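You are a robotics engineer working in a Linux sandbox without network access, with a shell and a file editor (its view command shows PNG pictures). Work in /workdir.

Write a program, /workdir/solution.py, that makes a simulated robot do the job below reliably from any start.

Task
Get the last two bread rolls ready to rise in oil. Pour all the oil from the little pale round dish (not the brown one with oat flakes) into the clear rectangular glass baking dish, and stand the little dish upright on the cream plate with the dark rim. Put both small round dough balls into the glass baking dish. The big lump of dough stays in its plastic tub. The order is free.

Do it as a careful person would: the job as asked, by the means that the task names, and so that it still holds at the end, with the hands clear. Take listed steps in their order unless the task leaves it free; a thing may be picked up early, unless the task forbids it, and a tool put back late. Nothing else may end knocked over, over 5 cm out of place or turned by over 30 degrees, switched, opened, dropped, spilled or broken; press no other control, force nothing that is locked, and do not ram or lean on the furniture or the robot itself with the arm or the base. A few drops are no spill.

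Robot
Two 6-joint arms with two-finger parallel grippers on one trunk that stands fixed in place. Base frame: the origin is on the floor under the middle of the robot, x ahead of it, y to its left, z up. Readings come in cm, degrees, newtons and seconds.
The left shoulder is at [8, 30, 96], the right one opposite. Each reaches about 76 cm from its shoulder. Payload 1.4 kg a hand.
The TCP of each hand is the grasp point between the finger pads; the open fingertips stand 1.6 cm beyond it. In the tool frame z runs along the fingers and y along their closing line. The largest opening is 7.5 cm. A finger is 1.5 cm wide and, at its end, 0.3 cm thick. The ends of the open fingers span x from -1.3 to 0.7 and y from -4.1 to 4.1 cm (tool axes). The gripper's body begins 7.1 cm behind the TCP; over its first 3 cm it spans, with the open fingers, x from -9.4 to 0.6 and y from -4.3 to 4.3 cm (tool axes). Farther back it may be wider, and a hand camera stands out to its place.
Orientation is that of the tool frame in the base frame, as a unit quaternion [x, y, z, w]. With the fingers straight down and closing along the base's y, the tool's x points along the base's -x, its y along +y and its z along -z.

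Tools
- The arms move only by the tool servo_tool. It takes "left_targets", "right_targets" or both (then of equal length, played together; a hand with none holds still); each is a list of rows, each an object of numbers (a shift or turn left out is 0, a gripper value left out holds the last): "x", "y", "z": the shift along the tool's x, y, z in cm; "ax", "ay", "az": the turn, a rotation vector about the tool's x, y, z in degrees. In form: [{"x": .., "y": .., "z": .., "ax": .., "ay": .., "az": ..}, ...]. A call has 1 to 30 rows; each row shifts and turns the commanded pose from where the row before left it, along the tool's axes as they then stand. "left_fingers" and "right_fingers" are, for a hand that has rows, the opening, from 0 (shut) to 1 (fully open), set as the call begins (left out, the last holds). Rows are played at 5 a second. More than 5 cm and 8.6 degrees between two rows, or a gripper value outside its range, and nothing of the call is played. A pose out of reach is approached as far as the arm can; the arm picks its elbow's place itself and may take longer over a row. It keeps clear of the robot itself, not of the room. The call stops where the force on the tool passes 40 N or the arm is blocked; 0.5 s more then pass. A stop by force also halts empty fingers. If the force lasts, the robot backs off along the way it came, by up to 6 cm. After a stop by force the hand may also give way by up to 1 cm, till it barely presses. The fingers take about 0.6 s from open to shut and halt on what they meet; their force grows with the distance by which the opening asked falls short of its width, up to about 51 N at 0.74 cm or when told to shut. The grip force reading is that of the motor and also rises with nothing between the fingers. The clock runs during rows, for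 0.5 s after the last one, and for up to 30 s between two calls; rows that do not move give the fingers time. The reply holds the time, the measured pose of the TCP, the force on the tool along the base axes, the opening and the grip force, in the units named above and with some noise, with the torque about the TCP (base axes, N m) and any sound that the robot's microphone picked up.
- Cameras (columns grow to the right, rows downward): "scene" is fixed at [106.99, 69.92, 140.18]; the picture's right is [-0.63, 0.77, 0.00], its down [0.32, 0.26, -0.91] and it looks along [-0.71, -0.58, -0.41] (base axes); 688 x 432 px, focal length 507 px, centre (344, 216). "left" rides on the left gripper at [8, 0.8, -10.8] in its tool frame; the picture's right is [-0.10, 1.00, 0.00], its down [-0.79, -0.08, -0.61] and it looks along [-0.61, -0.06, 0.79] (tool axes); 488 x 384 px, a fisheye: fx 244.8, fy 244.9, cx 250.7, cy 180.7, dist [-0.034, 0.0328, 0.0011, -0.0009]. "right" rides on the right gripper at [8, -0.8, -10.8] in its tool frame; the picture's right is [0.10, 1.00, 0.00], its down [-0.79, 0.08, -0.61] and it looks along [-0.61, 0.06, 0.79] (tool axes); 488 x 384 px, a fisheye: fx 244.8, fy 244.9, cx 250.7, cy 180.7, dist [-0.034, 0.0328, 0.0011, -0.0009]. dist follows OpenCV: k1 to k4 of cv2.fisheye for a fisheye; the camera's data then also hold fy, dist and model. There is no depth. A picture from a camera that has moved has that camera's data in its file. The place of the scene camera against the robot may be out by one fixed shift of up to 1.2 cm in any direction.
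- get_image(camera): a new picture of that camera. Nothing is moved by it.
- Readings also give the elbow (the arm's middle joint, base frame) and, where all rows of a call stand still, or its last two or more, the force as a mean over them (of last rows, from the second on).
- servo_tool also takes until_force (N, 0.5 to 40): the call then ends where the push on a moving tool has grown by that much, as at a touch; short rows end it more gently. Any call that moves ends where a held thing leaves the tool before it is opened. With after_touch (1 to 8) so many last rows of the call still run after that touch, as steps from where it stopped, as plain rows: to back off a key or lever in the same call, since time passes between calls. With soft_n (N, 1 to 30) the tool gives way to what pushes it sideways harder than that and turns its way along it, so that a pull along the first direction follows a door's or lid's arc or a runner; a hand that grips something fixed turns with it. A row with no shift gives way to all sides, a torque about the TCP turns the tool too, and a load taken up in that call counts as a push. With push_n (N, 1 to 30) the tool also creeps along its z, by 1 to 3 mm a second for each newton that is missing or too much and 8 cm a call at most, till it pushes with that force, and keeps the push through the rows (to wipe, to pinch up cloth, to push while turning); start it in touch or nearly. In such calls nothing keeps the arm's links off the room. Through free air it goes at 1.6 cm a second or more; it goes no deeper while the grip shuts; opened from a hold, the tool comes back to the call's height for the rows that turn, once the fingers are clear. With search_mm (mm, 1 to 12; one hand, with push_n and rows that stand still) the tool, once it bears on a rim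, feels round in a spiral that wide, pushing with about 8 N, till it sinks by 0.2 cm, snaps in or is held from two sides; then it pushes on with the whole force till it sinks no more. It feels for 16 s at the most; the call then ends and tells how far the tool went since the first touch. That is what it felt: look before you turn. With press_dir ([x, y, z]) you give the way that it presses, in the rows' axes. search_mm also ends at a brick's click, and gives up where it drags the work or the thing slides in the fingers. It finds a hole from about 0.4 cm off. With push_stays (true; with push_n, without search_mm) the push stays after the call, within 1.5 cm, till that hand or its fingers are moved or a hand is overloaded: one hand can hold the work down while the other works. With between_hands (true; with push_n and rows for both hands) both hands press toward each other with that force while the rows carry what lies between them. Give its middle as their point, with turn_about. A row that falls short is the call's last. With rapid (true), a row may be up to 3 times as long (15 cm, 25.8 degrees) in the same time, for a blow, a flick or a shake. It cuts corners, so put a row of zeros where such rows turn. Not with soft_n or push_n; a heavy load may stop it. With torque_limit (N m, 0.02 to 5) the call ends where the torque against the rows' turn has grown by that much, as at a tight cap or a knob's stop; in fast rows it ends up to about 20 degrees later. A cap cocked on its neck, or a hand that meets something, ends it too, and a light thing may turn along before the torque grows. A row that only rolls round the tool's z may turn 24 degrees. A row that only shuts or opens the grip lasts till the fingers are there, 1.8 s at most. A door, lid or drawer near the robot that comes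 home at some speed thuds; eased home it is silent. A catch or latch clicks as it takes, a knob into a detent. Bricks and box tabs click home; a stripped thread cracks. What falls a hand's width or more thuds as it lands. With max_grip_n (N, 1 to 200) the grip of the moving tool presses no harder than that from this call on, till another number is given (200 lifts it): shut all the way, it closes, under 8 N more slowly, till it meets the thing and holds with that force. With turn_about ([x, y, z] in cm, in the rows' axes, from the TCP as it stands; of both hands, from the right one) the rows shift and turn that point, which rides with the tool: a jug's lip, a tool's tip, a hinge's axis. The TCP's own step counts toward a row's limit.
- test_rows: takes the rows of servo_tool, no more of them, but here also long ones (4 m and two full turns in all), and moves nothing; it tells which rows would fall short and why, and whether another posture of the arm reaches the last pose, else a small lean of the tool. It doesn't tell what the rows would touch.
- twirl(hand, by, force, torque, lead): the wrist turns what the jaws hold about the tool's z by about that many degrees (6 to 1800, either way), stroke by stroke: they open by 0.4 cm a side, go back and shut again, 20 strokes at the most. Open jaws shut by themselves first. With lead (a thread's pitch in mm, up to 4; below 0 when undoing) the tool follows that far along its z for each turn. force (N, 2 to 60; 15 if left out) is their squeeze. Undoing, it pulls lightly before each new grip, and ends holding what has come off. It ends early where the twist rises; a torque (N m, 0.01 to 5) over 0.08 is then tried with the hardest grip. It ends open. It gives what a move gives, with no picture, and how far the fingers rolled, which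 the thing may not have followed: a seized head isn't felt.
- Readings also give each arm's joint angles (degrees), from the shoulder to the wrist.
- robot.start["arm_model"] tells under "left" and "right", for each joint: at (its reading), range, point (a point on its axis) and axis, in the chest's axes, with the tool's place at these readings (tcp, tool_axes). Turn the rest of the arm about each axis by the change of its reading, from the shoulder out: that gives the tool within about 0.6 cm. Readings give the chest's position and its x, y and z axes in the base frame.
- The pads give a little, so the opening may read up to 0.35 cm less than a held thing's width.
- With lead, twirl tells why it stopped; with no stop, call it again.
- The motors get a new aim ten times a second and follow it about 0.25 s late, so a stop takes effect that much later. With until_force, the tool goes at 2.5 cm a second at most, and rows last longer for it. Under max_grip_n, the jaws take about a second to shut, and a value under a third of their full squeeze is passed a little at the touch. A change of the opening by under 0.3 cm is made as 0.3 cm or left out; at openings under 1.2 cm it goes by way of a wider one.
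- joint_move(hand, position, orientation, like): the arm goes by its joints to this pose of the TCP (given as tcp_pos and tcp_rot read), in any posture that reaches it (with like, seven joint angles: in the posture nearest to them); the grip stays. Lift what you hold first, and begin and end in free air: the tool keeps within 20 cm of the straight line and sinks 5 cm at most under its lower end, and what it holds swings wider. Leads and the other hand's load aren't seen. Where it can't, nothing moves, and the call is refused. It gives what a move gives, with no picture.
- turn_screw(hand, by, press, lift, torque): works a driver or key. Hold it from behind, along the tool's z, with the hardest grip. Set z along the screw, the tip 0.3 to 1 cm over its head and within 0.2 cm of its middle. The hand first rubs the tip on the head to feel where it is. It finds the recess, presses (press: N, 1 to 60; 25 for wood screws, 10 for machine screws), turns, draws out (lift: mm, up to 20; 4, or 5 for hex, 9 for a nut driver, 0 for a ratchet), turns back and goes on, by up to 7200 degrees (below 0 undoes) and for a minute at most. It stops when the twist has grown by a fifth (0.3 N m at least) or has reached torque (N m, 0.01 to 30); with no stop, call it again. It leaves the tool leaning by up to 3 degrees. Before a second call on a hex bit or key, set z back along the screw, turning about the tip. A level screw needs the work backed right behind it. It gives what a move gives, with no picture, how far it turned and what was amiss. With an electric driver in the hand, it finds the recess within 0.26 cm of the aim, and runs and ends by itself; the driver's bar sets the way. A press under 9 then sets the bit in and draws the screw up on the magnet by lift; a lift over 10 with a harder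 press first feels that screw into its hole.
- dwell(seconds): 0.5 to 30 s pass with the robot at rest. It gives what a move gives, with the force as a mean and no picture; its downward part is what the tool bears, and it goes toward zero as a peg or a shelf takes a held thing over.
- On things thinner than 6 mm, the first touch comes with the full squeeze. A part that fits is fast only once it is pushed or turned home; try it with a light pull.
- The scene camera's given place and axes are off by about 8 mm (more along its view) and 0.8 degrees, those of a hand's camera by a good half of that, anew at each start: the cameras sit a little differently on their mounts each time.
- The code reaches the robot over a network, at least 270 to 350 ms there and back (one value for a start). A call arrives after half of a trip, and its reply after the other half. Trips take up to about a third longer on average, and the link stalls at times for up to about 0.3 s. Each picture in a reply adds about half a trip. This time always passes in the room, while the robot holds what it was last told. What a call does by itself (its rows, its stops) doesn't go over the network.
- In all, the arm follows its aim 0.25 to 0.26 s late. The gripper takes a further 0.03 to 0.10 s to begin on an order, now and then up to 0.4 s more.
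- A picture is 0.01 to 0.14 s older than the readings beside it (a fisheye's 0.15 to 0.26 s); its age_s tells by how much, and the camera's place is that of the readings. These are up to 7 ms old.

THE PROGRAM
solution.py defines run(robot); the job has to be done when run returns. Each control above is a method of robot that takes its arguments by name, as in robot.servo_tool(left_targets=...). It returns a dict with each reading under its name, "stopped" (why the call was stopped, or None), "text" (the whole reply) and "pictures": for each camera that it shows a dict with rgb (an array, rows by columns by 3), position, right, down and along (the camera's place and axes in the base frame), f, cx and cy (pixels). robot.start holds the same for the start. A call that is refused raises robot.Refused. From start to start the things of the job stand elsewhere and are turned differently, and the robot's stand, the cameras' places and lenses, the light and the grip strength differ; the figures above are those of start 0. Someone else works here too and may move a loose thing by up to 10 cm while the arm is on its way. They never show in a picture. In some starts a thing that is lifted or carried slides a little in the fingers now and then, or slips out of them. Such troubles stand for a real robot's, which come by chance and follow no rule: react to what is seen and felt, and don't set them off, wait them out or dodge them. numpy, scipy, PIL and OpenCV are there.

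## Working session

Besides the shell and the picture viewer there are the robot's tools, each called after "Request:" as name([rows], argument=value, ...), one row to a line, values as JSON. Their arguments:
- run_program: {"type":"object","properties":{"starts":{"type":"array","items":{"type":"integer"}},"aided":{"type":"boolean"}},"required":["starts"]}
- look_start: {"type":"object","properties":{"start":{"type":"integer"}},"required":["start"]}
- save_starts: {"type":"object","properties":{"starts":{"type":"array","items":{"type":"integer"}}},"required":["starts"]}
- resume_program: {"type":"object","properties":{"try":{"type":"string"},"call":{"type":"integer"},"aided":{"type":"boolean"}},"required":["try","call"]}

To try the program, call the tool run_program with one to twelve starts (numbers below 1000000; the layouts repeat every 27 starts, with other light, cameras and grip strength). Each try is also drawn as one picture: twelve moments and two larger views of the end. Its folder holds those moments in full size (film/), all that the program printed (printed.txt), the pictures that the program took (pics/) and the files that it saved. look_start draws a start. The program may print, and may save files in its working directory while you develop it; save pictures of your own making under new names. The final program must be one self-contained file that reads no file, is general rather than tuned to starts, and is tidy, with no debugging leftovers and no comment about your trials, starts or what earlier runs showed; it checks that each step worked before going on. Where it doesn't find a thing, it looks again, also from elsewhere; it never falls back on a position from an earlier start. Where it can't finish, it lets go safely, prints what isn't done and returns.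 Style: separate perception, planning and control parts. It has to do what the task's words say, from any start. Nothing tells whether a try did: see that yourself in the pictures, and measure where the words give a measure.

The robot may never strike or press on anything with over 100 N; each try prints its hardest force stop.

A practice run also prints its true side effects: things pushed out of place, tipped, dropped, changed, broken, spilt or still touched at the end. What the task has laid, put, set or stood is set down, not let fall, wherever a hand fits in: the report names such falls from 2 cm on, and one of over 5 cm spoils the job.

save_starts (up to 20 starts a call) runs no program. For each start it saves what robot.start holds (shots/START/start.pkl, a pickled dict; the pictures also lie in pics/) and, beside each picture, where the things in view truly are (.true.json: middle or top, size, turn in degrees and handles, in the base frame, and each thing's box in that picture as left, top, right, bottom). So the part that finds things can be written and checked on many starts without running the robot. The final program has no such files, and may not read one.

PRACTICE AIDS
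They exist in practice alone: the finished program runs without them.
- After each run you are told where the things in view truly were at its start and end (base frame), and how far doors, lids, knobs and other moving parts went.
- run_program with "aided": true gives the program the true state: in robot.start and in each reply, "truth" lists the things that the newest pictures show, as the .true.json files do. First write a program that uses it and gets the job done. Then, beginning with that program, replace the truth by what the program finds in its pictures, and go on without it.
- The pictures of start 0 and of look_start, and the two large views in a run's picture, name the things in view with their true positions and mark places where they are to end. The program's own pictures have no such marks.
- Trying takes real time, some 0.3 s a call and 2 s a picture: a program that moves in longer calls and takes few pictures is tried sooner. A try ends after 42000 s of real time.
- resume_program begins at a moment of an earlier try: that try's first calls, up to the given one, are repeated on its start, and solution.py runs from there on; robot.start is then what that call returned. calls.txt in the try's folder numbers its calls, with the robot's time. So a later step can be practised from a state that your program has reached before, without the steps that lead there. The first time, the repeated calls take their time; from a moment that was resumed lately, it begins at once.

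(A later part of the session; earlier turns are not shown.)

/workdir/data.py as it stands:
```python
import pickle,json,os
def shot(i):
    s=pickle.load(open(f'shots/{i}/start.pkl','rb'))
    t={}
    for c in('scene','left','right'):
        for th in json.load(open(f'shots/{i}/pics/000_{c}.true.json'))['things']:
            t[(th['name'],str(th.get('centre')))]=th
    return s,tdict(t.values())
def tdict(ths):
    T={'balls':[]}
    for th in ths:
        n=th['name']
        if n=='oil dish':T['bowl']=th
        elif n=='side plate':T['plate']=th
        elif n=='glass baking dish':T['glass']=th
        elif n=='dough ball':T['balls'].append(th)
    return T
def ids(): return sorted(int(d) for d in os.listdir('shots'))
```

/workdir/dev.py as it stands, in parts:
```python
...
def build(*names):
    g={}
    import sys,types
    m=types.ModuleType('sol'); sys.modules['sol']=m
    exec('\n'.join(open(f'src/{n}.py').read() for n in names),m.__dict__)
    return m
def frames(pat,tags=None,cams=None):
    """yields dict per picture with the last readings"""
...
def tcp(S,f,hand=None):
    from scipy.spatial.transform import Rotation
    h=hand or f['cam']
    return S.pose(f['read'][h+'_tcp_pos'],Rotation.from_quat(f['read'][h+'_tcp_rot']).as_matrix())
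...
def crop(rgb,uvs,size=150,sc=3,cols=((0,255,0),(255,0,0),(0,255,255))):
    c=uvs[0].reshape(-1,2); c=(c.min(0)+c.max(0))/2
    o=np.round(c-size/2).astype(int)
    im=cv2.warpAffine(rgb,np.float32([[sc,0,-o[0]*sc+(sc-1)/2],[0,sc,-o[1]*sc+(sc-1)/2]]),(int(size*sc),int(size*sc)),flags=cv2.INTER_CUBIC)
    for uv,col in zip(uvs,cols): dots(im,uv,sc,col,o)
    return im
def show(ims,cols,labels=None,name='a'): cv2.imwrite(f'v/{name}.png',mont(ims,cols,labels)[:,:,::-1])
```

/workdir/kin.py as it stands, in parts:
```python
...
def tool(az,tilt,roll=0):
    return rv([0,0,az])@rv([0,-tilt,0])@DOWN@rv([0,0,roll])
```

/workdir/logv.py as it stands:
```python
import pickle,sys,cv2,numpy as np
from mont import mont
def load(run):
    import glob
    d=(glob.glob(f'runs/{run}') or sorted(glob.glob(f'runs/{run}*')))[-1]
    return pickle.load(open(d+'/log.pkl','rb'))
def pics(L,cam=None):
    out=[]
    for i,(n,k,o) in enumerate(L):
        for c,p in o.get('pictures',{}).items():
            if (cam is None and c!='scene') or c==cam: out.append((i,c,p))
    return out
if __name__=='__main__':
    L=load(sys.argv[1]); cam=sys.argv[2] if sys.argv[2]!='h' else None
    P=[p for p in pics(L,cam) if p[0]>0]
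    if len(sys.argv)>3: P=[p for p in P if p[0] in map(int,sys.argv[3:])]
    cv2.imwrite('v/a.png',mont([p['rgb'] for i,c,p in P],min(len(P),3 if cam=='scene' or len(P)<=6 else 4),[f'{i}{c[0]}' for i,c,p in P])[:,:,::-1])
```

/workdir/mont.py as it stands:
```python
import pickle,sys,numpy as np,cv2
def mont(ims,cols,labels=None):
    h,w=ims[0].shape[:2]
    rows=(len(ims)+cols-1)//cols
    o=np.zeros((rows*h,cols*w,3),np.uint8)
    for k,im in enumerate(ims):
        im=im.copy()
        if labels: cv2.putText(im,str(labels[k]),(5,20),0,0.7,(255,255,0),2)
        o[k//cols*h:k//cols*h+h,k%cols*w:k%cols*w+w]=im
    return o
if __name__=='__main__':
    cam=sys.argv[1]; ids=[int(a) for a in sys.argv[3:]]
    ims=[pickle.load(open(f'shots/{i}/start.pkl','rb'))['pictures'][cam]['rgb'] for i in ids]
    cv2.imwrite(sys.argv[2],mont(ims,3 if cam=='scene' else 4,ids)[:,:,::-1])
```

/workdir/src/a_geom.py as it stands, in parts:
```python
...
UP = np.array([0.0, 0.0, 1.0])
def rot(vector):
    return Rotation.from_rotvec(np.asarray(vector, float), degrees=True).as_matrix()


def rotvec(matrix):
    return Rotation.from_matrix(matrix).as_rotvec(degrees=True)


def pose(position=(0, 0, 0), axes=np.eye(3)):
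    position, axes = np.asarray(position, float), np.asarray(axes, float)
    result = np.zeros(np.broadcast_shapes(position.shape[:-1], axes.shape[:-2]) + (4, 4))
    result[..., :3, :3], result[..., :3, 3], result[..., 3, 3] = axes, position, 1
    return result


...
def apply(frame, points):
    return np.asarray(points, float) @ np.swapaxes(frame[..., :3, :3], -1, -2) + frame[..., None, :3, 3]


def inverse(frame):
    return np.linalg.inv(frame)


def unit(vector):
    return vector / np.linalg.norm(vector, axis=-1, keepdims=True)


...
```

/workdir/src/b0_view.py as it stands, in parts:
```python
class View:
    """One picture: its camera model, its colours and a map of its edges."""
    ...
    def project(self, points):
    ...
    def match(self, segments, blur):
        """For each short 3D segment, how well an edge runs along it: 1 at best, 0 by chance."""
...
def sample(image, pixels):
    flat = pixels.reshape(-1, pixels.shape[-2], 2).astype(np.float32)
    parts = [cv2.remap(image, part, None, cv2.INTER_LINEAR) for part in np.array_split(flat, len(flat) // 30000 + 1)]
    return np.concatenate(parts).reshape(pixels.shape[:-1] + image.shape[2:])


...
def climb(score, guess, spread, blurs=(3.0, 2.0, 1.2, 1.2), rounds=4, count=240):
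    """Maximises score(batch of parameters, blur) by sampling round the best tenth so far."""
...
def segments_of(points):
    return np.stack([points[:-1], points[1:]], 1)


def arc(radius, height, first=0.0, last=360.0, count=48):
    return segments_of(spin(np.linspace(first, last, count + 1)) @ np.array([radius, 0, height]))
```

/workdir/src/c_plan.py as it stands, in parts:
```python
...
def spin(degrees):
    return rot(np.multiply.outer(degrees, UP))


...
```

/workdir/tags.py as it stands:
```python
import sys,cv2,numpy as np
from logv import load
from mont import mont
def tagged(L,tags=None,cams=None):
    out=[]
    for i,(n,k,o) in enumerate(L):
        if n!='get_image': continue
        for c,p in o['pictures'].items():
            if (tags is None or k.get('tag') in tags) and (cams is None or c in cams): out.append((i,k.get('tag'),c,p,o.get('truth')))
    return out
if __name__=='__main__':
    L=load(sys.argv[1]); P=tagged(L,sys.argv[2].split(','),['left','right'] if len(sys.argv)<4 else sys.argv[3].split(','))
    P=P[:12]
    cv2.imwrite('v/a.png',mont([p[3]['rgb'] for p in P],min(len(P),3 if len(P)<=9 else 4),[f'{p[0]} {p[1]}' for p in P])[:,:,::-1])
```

View /workdir/v/a.png

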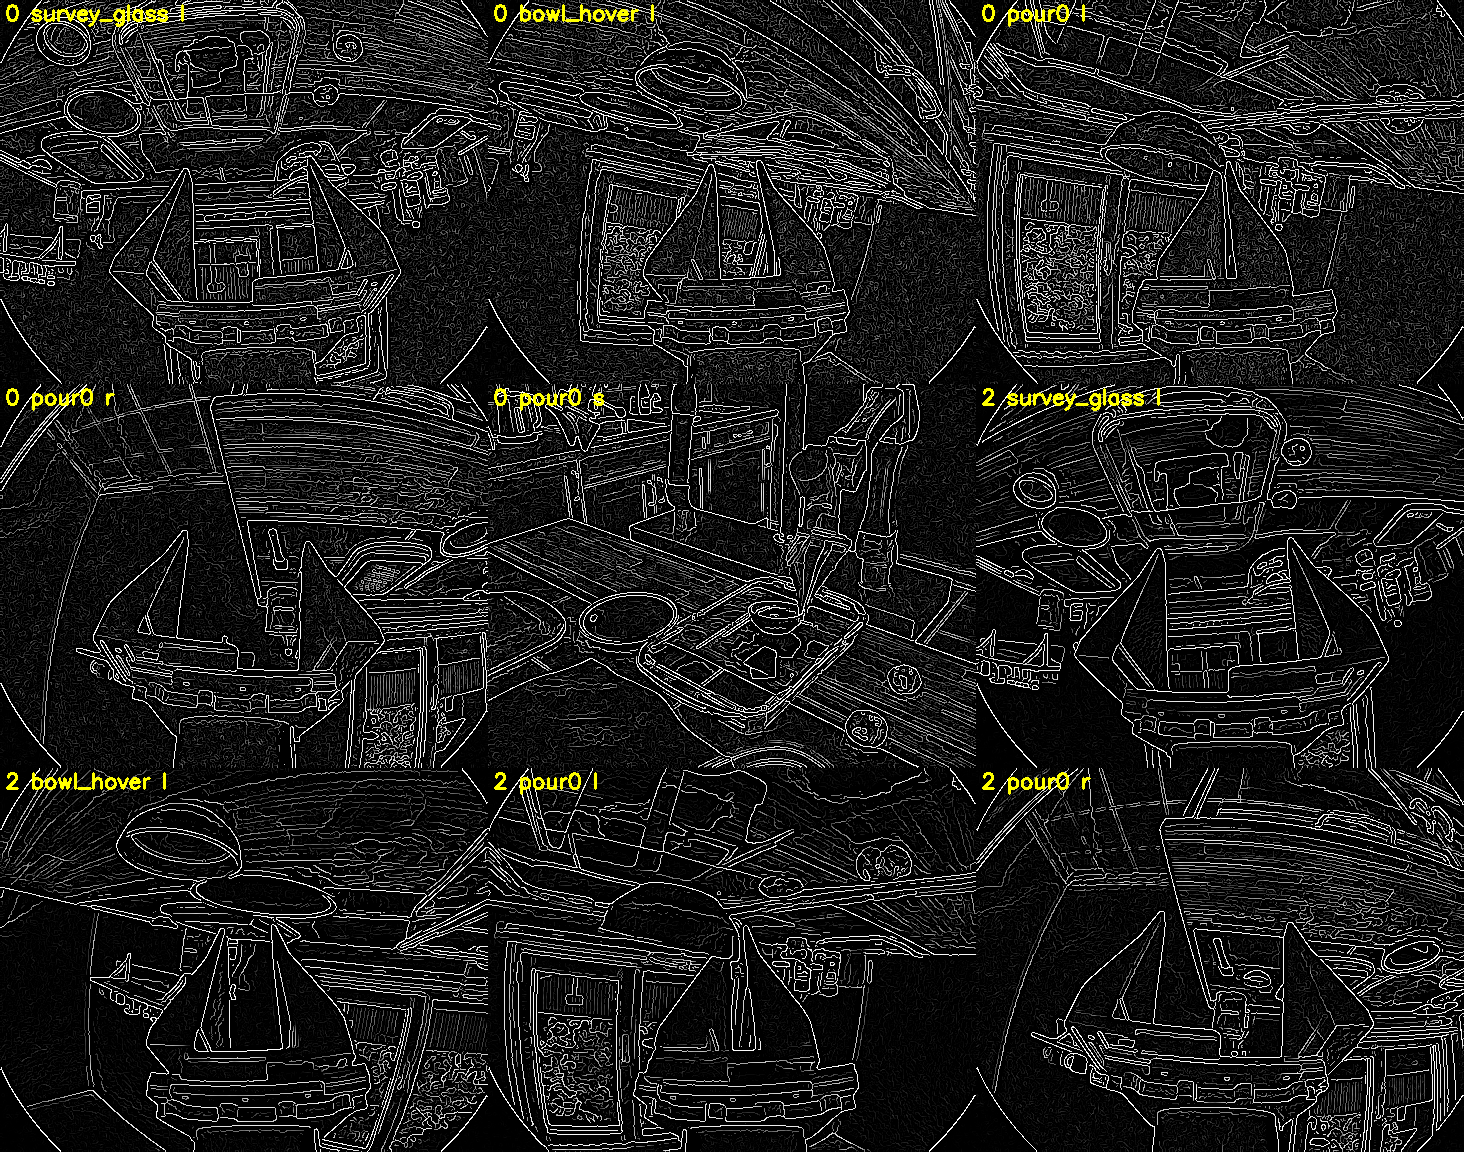

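```bash
cd /workdir && python3 - <<'E'
from dev import *
from scipy import optimize
S=build('a_geom','c_plan','b0_view')
from scipy.spatial.transform import Rotation
# nominal mounts
M={'left':[],'right':[]}; dpos=[]
F=list(frames('007*',None,['left','right']))
for f in F:
    p=f['pic']; fr=S.pose(p['position'],S.rot(S.rotvec(np.column_stack([p['right'],p['down'],p['along']]))))
    M[f['cam']].append(S.inverse(tcp(S,f))@fr)
for h in M:
    m=np.array(M[h]); r=Rotation.from_matrix(m[:,:3,:3]).mean()
    print(h,m[:,:3,3].mean(0),m[:,:3,3].std(0),np.abs(m[:,:3,3]-m[:,:3,3].mean(0)).max(0),np.round(r.as_rotvec(degrees=True),2),np.round(r.as_matrix(),3).tolist(),(Rotation.from_matrix(m[:,:3,:3])*r.inv()).as_rotvec(degrees=True).std(0))
print([(round(f['pic']['f'],1),f['pic']['cx'],f['pic']['cy'],f['pic']['dist']) for f in F if f['tag']=='survey_glass'])
# silhouettes in the start pictures
acc={'left':[],'right':[]}
for i in range(40):
    s,T=shot(i)
    for h in acc:
        V=S.View(s['pictures'][h])
        V.frame=S.inverse(S.pose(s[h+'_tcp_pos'],Rotation.from_quat(s[h+'_tcp_rot']).as_matrix()))@V.frame
        y,z=np.meshgrid(np.arange(-8,8,0.025),np.arange(3,-6,-0.025))
        acc[h].append(S.sample(V.rgb,V.project(np.dstack([0*y+0.55,y,z]))))
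ims=[]
for h in acc:
    for im in (np.median(acc[h],0).astype(np.uint8),acc[h][0].copy(),acc[h][1].copy()):
        for yy in range(-8,8): cv2.line(im,((yy+8)*40,0),((yy+8)*40,400),(0,160,0) if yy else (255,0,0),1)
        for zz in range(-6,3): cv2.line(im,(0,(3-zz)*40),(700,(3-zz)*40),(0,160,0) if zz else (255,0,0),1)
        ims.append(im)
show(ims,3)
E
```

```text
left [  8.01   0.78 -10.79] [0.05 0.08 0.05] [0.18 0.18 0.17] [-28.47 -31.37  91.79] [[-0.098, -0.787, -0.609], [0.995, -0.078, -0.06], [-0.0, -0.612, 0.791]] [0.07 0.11 0.07]
right [  7.89  -0.77 -10.77] [0.07 0.08 0.06] [0.21 0.18 0.19] [-30.61 -27.74  81.09] [[0.098, -0.787, -0.61], [0.995, 0.077, 0.06], [-0.0, -0.613, 0.79]] [0.07 0.09 0.06]
[(244.8, 250.7, 180.7, array([-0.03,  0.03,  0.  , -0.  ])), (244.8, 250.7, 180.7, array([-0.03,  0.03,  0.  , -0.  ])), (244.8, 250.7, 180.7, array([-0.03,  0.03,  0.  , -0.  ])), (244.8, 250.7, 180.7, array([-0.03,  0.03,  0.  , -0.  ])), (244.8, 250.7, 180.7, array([-0.03,  0.03,  0.  , -0.  ])), (244.8, 250.7, 180.7, array([-0.03,  0.03,  0.  , -0.  ])), (244.8, 250.7, 180.7, array([-0.03,  0.03,  0.  , -0.  ])), (244.8, 250.7, 180.7, array([-0.03,  0.03,  0.  , -0.  ]))]
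```

View /workdir/v/a.png

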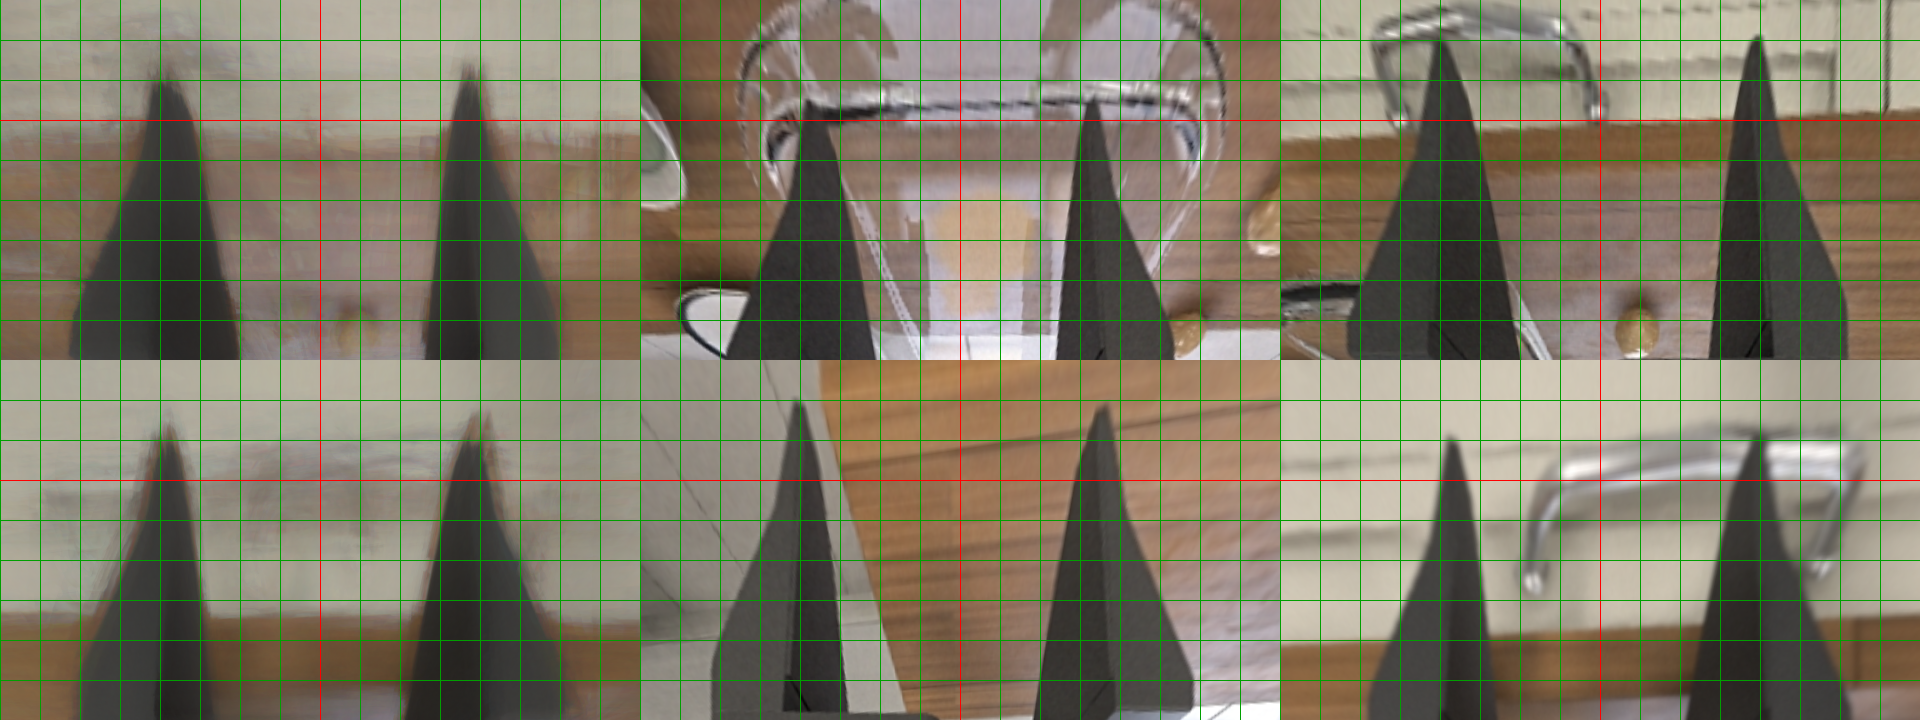

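```bash
cd /workdir && cat > fit_finger.py <<'E'
from dev import *
from scipy import optimize
from scipy.spatial.transform import Rotation
S=build('a_geom','c_plan','b0_view')
def outline(v,opening):
    x0,z0,t0,x1,z1,x2,xq1,t1,zq1,xq2,t2,zq2,xq3,t3=v
    P=np.array([[x2,0,-3.5],[x1,0,z1],[x0,0,z0],[x0,t0,z0],[xq1,t1,zq1],[xq2,t2,zq2],[xq3,t3,-6]])
    n=[10,6,2,8,10,4]
    pts=np.concatenate([np.linspace(a,b,k,endpoint=False) for a,b,k in zip(P,P[1:],n)]+[P[-1:]])+[0,opening/2,0]
    return np.concatenate([S.segments_of(pts),S.segments_of(pts*[1,-1,1])])
def moved(p,seg):
    T=S.pose(p[:,:3],S.rot(p[:,3:]))
    return S.apply(T,seg.reshape(-1,3)).reshape(len(p),-1,2,3)
groups=[]
def toolview(pic,T):
    V=S.View(pic); V.frame=S.inverse(T)@V.frame; return V
for i in range(40):
    s,T=shot(i)
    for h in('left','right'):
        groups.append([(toolview(s['pictures'][h],S.pose(s[h+'_tcp_pos'],Rotation.from_quat(s[h+'_tcp_rot']).as_matrix())),s[h+'_gripper_width'])])
for f in frames('007*',['bowl_hover','survey_glass','survey_bowl'],['left','right']):
    i=int(f['run'].split('start')[1]); groups[2*i+(f['cam']=='right')].append((toolview(f['pic'],tcp(S,f)),f['read'][f['cam']+'_gripper_width']))
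v=np.array([0.45,1.5,0.3,-0.6,1.5,-4,0.6,0.8,-0.8,0.6,2.3,-4.8,0.6,2.4])
sig=np.array([.5,.5,.5,.5,.5,.5])
for it in range(4):
    P=[];sc=[]
    for g in groups:
        def score(p,b): return np.mean([V.match(moved(p,outline(v,o)),b).mean(1) for V,o in g],0)-0.004*((p/sig)**2).sum(1)
        p,s=S.climb(score,np.zeros(6),sig,blurs=(4,2.5,1.2),rounds=3,count=160); P.append(p);sc.append(s)
    P=np.array(P); print('mean',P.mean(0),'sd',P.std(0),'score',np.percentile(sc,[0,5,50,95]))
    m=P[:,:3].mean(0)
    if it==3: break
    for k in (0,3,5,6,9,12): v[k]+=m[0]
    for k in (1,4,8,11): v[k]+=m[2]
    P[:,[0,2]]-=m[[0,2]]
    def tot(w): return -np.mean([V.match(moved(p[None],outline(w,o)),1.5).mean()*(1 if o>7 else 4) for g,p in zip(groups,P) for V,o in g])
    r=optimize.minimize(tot,v,method='L-BFGS-B',options=dict(eps=0.02,maxiter=25)); v=r.x; print(v,r.fun)
ims=[]
for k in np.argsort(sc)[[0,1,2,3,20,60]]:
    V,o=groups[k][0]; ims.append(crop(V.rgb,[V.project(moved(P[k][None],outline(v,o))[0])],300,2))
for k in range(len(groups)):
    for V,o in groups[k]:
        if o<5 and len(ims)<9: ims.append(crop(V.rgb,[V.project(moved(P[k][None],outline(v,o))[0])],300,2))
show(ims,3)
E
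time python3 fit_finger.py
```

```text
mean [-0.09 -0.03 -0.06  0.12  0.08  0.28] sd [0.41 0.29 0.47 0.24 0.18 0.17] score [0.61 0.66 0.72 0.77]
[ 0.61  1.36  0.26 -0.87  1.36 -4.11  0.45  0.78 -0.94  0.5   2.2  -4.44  0.9   2.28] -1.061841496400969
mean [-0.01 -0.03  0.02  0.11  0.11  0.27] sd [0.41 0.29 0.47 0.27 0.17 0.17] score [0.68 0.76 0.85 0.9 ]
[ 0.61  1.38  0.26 -0.87  1.38 -4.12  0.44  0.78 -0.92  0.49  2.2  -4.42  0.9   2.28] -1.0686158104045178
mean [-0.   -0.03  0.01  0.11  0.11  0.29] sd [0.41 0.29 0.47 0.29 0.16 0.16] score [0.69 0.75 0.85 0.9 ]
[ 0.6   1.38  0.26 -0.87  1.39 -4.12  0.44  0.78 -0.91  0.49  2.2  -4.41  0.9   2.28] -1.0673354793692071
mean [ 0.   -0.03 -0.    0.11  0.11  0.29] sd [0.41 0.29 0.47 0.29 0.16 0.16] score [0.69 0.75 0.85 0.9 ]
real	0m57.111s
user	0m57.134s
sys	0m1.711s
```

View /workdir/v/a.png

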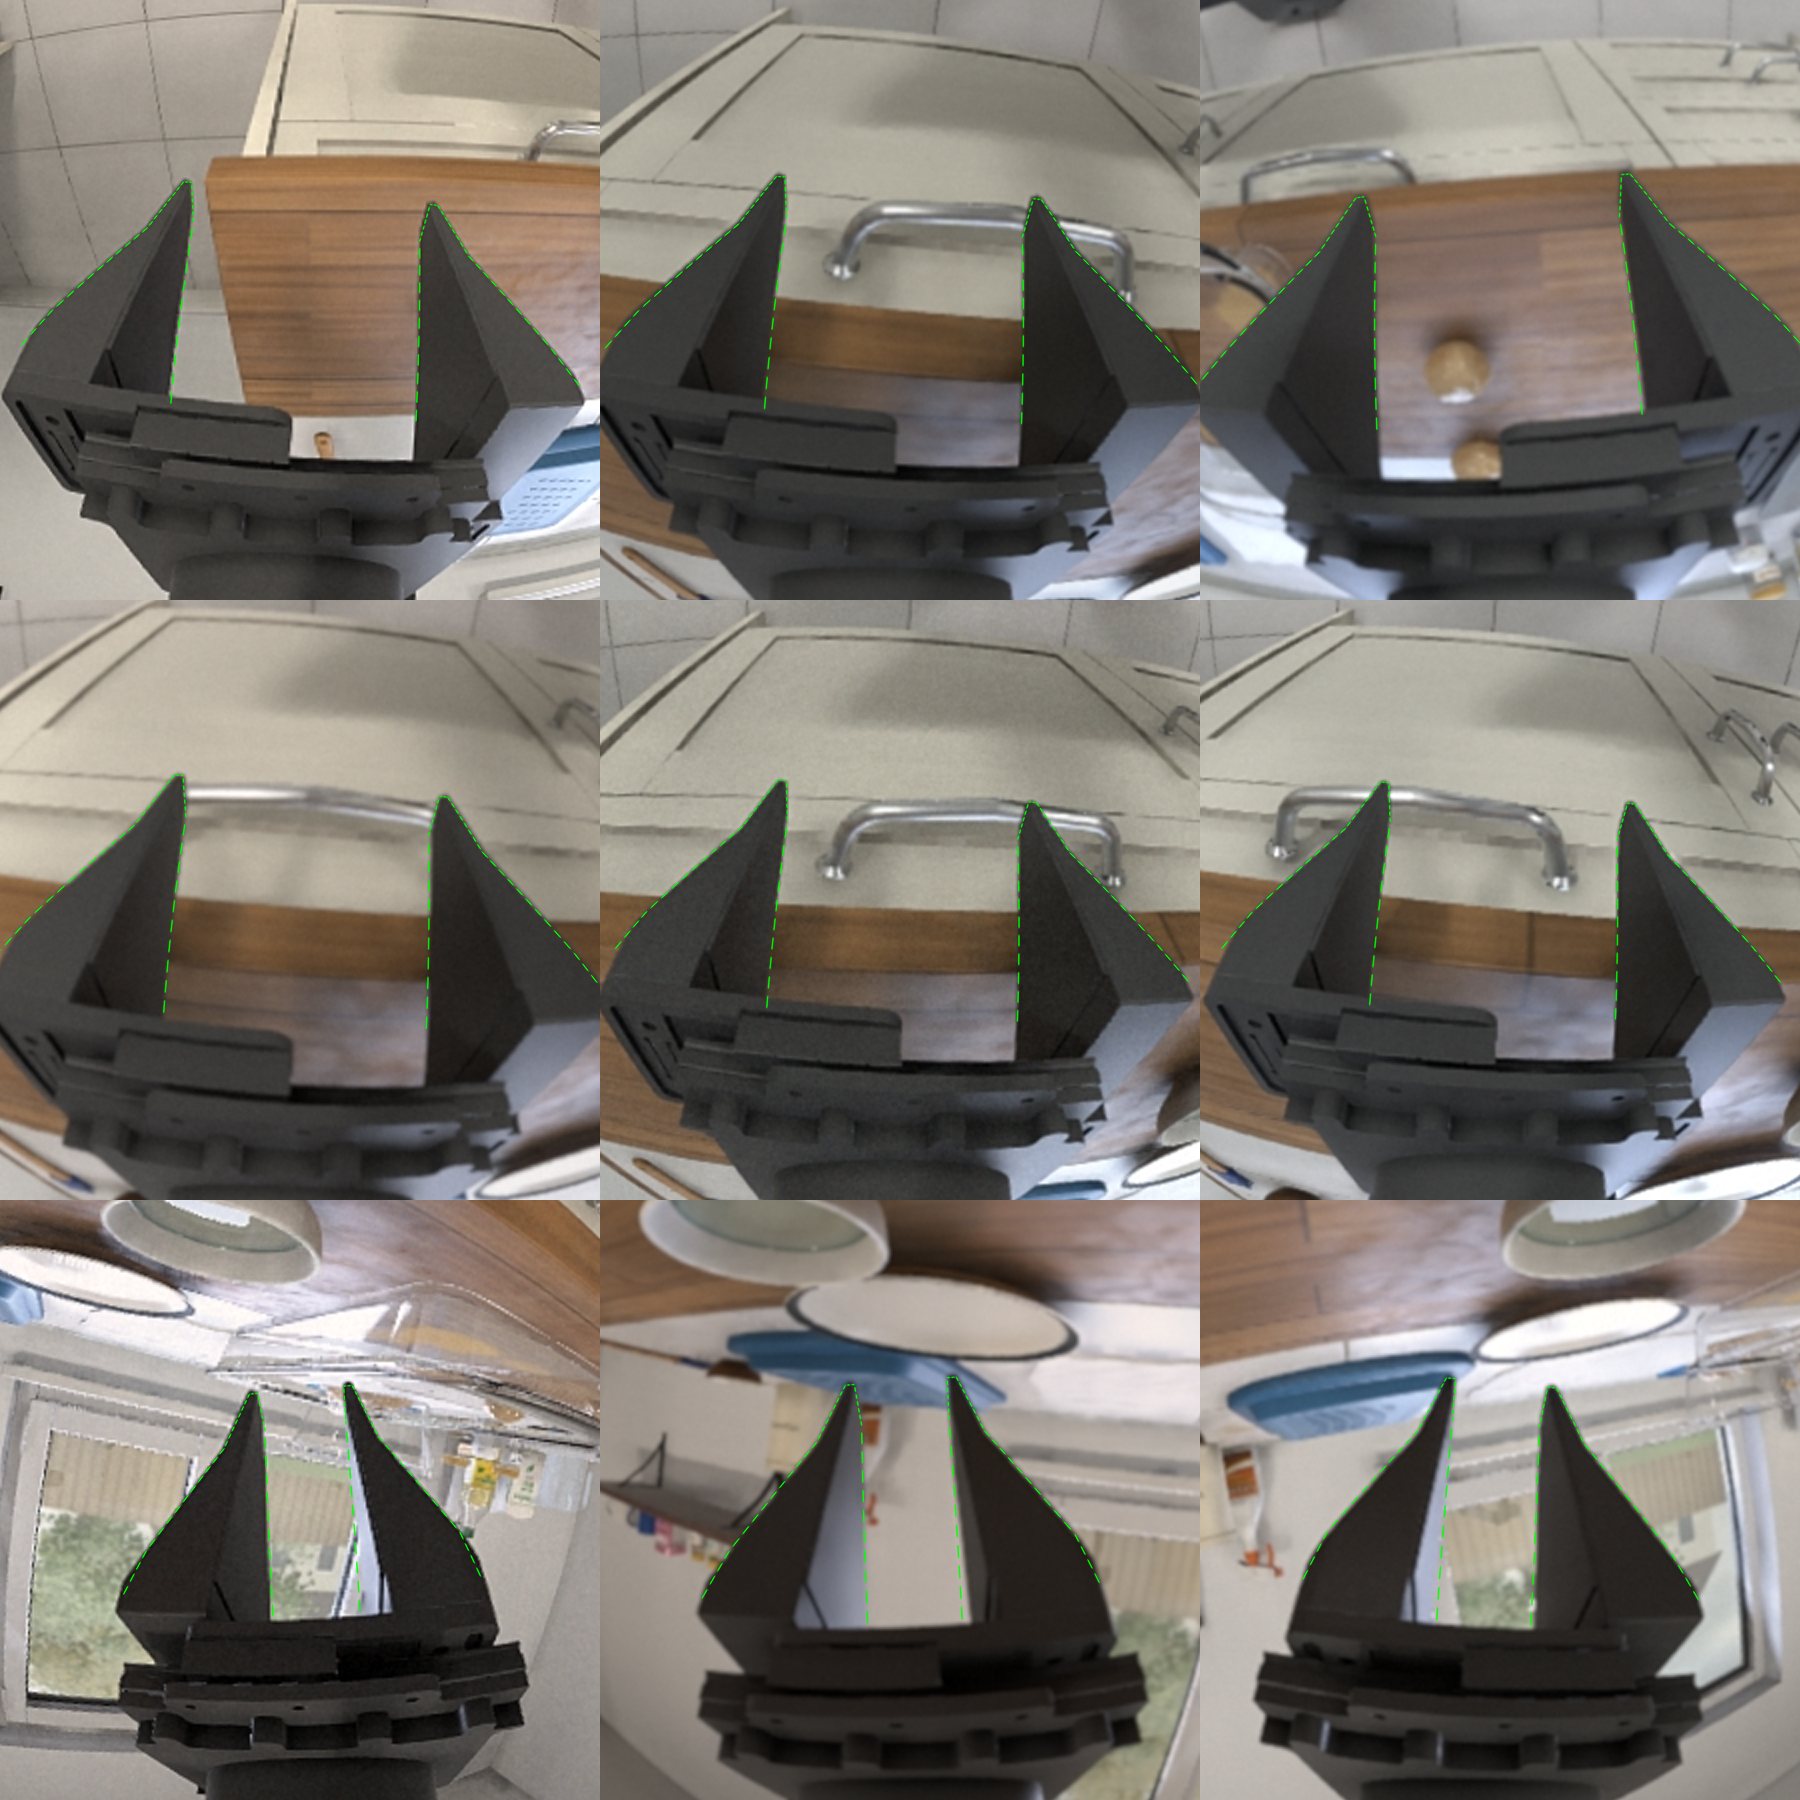

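```bash
cd /workdir && cat >> src/b0_view.py <<'E'


def resampled(points, count, measure=None):
    steps = np.linalg.norm(np.diff(points if measure is None else measure, axis=0), axis=1)
    lengths = np.concatenate([[0], np.cumsum(steps)])
    wanted = np.linspace(0, lengths[-1], count + 1)
    return np.column_stack([np.interp(wanted, lengths, column) for column in points.T])


def placed(frames, segments):
    return apply(frames, segments.reshape(-1, 3)).reshape(frames.shape[:-2] + segments.shape)


def silhouette(profile, eye, count):
    """Outline of a body of revolution with these (radius, height) rings, seen from the eye."""
    points = np.concatenate([spin(np.arange(0, 360, 4.0)) @ [radius, 0, z] for radius, z in resampled(profile, 12)])
    across = unit(np.cross(UP, eye))
    seen = unit(points - eye) @ np.column_stack([across, np.cross(unit(eye), across)])
    hull = cv2.convexHull(seen.astype(np.float32), returnPoints=False)[:, 0]
    hull = np.append(hull, hull[0])
    return segments_of(resampled(points[hull], count, seen[hull]))


FINGER = np.array([[-4.1, 0, -3.5], [-0.87, 0, 1.39], [0.6, 0, 1.38], [0.6, 0.26, 1.38],
                   [0.44, 0.78, -0.91], [0.49, 2.2, -4.41], [0.9, 2.28, -6]])


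def fit_mount(view, tool, opening):
    """Where the camera really sits on the hand, from the outline of its fingers."""
    legs = zip(FINGER, FINGER[1:], (10, 6, 2, 8, 10, 4))
    finger = np.concatenate([segments_of(np.linspace(a, b, count + 1)) for a, b, count in legs]) + [0, opening / 2, 0]
    outline = np.concatenate([finger, finger * [1, -1, 1]])

    def score(offsets, blur):
        frames = tool @ pose(offsets[:, :3], rot(offsets[:, 3:]))
        return view.match(placed(frames, outline), blur).mean(1) - 0.016 * np.square(offsets).sum(1)

    offset, match = climb(score, np.zeros(6), np.full(6, 0.5), (4.0, 2.0, 1.2))
    return inverse(tool @ pose(offset[:3], rot(offset[3:]))) @ view.frame, match
E
cat > fit_bowl.py <<'E'
from dev import *
from scipy import optimize
from scipy.spatial.transform import Rotation
S=build('a_geom','c_plan','b0_view')
mounts={}
def handview(f):
    key=(f['run'],f['cam']); h=f['cam']
    if key not in mounts:
        s=pickle.load(open(f'runs/{f["run"]}/log.pkl','rb'))[0][2]
        T=S.pose(s[h+'_tcp_pos'],Rotation.from_quat(s[h+'_tcp_rot']).as_matrix()); V=S.View(s['pictures'][h])
        m,q=S.fit_mount(V,T,s[h+'_gripper_width']); mounts[key]=(S.inverse(T)@V.frame,m)
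    n,m=mounts[key]; V=S.View(f['pic']); V.tool=V.frame@S.inverse(n); V.frame=V.tool@m
    return V
def outline(v,eye):
    ro,ri,r1,r2,r3,r4=v
    prof=np.array([[ro,0],[r1,-1],[r2,-2],[r3,-2.6],[r4,-3]])
    a=np.degrees(np.arctan2(eye[1],eye[0]))
    return np.concatenate([S.silhouette(prof,eye,64),S.arc(ri,0,a-70,a+70,24)])
def frames_of(V,p,z):
    piv=V.tool[:3,3]; R=S.rot(np.c_[p[:,3:5],np.zeros(len(p))])
    pos=np.c_[p[:,:2],np.full(len(p),z)]-piv
    return S.pose((R@pos[...,None])[...,0]+piv+np.outer(p[:,2],S.UP),R)
if __name__=='__main__':
    F=list(frames('007*',['bowl_hover','bowl_near','survey_bowl'],['left','right']))
    Vs=[handview(f) for f in F]
    v=np.array([4.2,3.9,3.95,3.4,2.8,2.2])
    P=[np.array([*f['T']['bowl']['centre'][:2],0,0,0]) for f in F]
    for it in range(3):
        sc=[];eyes=[]
        for k,(f,V) in enumerate(zip(F,Vs)):
            for sp in ([1,1,.6,3,3],[.2,.2,.2,1,1])[it>0:]:
                eye=(S.inverse(frames_of(V,P[k][None],93)[0])@V.frame)[:3,3]; o=outline(v,eye)
                P[k],s=S.climb(lambda p,b:V.match(S.placed(frames_of(V,p,93),o),b).mean(1)-0.002*((p[:,2:]/[.6,3,3])**2).sum(1),P[k],sp,(5,3,2,1.2) if sp[0]==1 else (2,1.2))
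            sc.append(s);eyes.append(eye)
        def tot(w): return -np.mean([V.match(S.placed(frames_of(V,p[None],93),outline(np.r_[4.2,w],e)),1.2).mean() for V,p,e in zip(Vs,P,eyes)])
        if it<2:
            r=optimize.minimize(tot,v[1:],method='Nelder-Mead',options=dict(maxfev=120,initial_simplex=v[1:]+np.r_[np.zeros((1,5)),0.12*np.eye(5)]));v=np.r_[4.2,r.x];print(v,r.fun)
    ims=[]
    for f,V,p,s,e in zip(F,Vs,P,sc,eyes):
        B=frames_of(V,p[None],93)[0]; t=np.array([*f['T']['bowl']['centre'][:2],93])
        print('%-22s %.2f read-err %s corrected %s dz,tilt %s'%(f['name'],s,B[:3,3]-t,p[:2]-t[:2],p[2:]))
        ims.append(crop(V.rgb,[V.project(S.placed(B,outline(v,e)))],160,2))
    show(ims,6,[f['name'] for f in F])
E
time python3 fit_bowl.py
```

```text
[4.2  3.91 4.   3.37 2.74 2.23] -0.8077222493564156
[4.2  3.91 4.01 3.35 2.72 2.22] -0.811717933162579
0 survey_bowl r        0.98 read-err [ 0.57 -0.31  0.11] corrected [-0.4  -0.16] dz,tilt [-0.04 -0.49 -3.23]
0 bowl_hover l         0.83 read-err [ 0.87  1.32 -0.87] corrected [0.9  1.24] dz,tilt [-0.8   0.9   0.32]
0 bowl_near l          0.63 read-err [0.65 0.82 0.16] corrected [1.03 0.98] dz,tilt [ 0.6  -3.5   8.64]
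10 survey_bowl r       1.01 read-err [0.06 0.52 0.14] corrected [-0.43  0.18] dz,tilt [-0.03  1.13 -1.66]
10 bowl_hover r        0.89 read-err [0.23 0.   0.06] corrected [-0.03  0.  ] dz,tilt [ 0.07 -0.01 -2.68]
10 bowl_near r         0.75 read-err [0.04 0.18 0.1 ] corrected [-0.    0.12] dz,tilt [-0.01  1.42 -1.06]
14 survey_bowl r       0.90 read-err [-0.41 -0.78 -0.05] corrected [-0.06 -0.09] dz,tilt [ 0.15 -2.26  1.16]
14 bowl_hover l        0.92 read-err [ 0.13  0.14 -0.22] corrected [0.19 0.41] dz,tilt [-0.47 -2.67  0.53]
14 bowl_near l         0.68 read-err [ 0.06  0.08 -0.21] corrected [0.16 0.17] dz,tilt [-0.4  -2.27  2.22]
17 survey_bowl r       0.99 read-err [ 0.33 -0.11 -0.02] corrected [-0.26  0.05] dz,tilt [-0.17 -0.53 -1.95]
17 bowl_hover r        0.81 read-err [ 0.01  0.13 -0.05] corrected [-0.07  0.04] dz,tilt [-0.04  0.87 -0.82]
17 bowl_near r         0.82 read-err [-0.02 -0.13 -0.05] corrected [-0.04 -0.17] dz,tilt [ 0.01  1.12 -0.35]
19 survey_bowl r       0.96 read-err [-0.    0.69  0.31] corrected [0.02 0.17] dz,tilt [0.25 1.77 0.07]
19 bowl_hover r        0.83 read-err [0.07 0.16 0.52] corrected [ 0.02 -0.04] dz,tilt [ 0.33  1.94 -0.58]
19 bowl_near r         0.72 read-err [0.04 0.24 0.43] corrected [-0.    0.14] dz,tilt [ 0.21  2.58 -1.01]
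2 survey_bowl r        0.90 read-err [-0.27  1.37  0.96] corrected [-0.58  0.69] dz,tilt [ 0.73  2.25 -1.05]
2 bowl_hover l         0.80 read-err [ 0.12 -0.57  1.04] corrected [0.04 0.04] dz,tilt [ 0.47 -6.08 -0.78]
2 bowl_near l          0.53 read-err [ 0.92 -1.97  0.13] corrected [ 1.31 -2.09] dz,tilt [0.45 2.85 8.88]
22 survey_bowl r       0.91 read-err [0.17 0.63 0.57] corrected [-0.09  0.62] dz,tilt [ 0.5   0.01 -0.85]
22 bowl_hover r        0.82 read-err [0.11 0.04 0.42] corrected [-0.04 -0.17] dz,tilt [ 0.25  2.13 -1.58]
22 bowl_near r         0.41 read-err [-1.34 -0.55  1.75] corrected [-1.15 -0.47] dz,tilt [ 1.71 -1.9   4.66]
3 survey_bowl r        0.94 read-err [0.36 0.2  0.32] corrected [-0.05  0.43] dz,tilt [ 0.25 -0.8  -1.38]
3 bowl_hover r         0.82 read-err [ 0.33 -0.04  0.11] corrected [ 0.15 -0.13] dz,tilt [ 0.04  0.9  -1.77]
3 bowl_near r          0.50 read-err [0.65 1.15 0.55] corrected [0.91 1.58] dz,tilt [ 1.39 -7.73  4.74]
real	0m14.028s
user	0m13.031s
sys	0m0.662s
```

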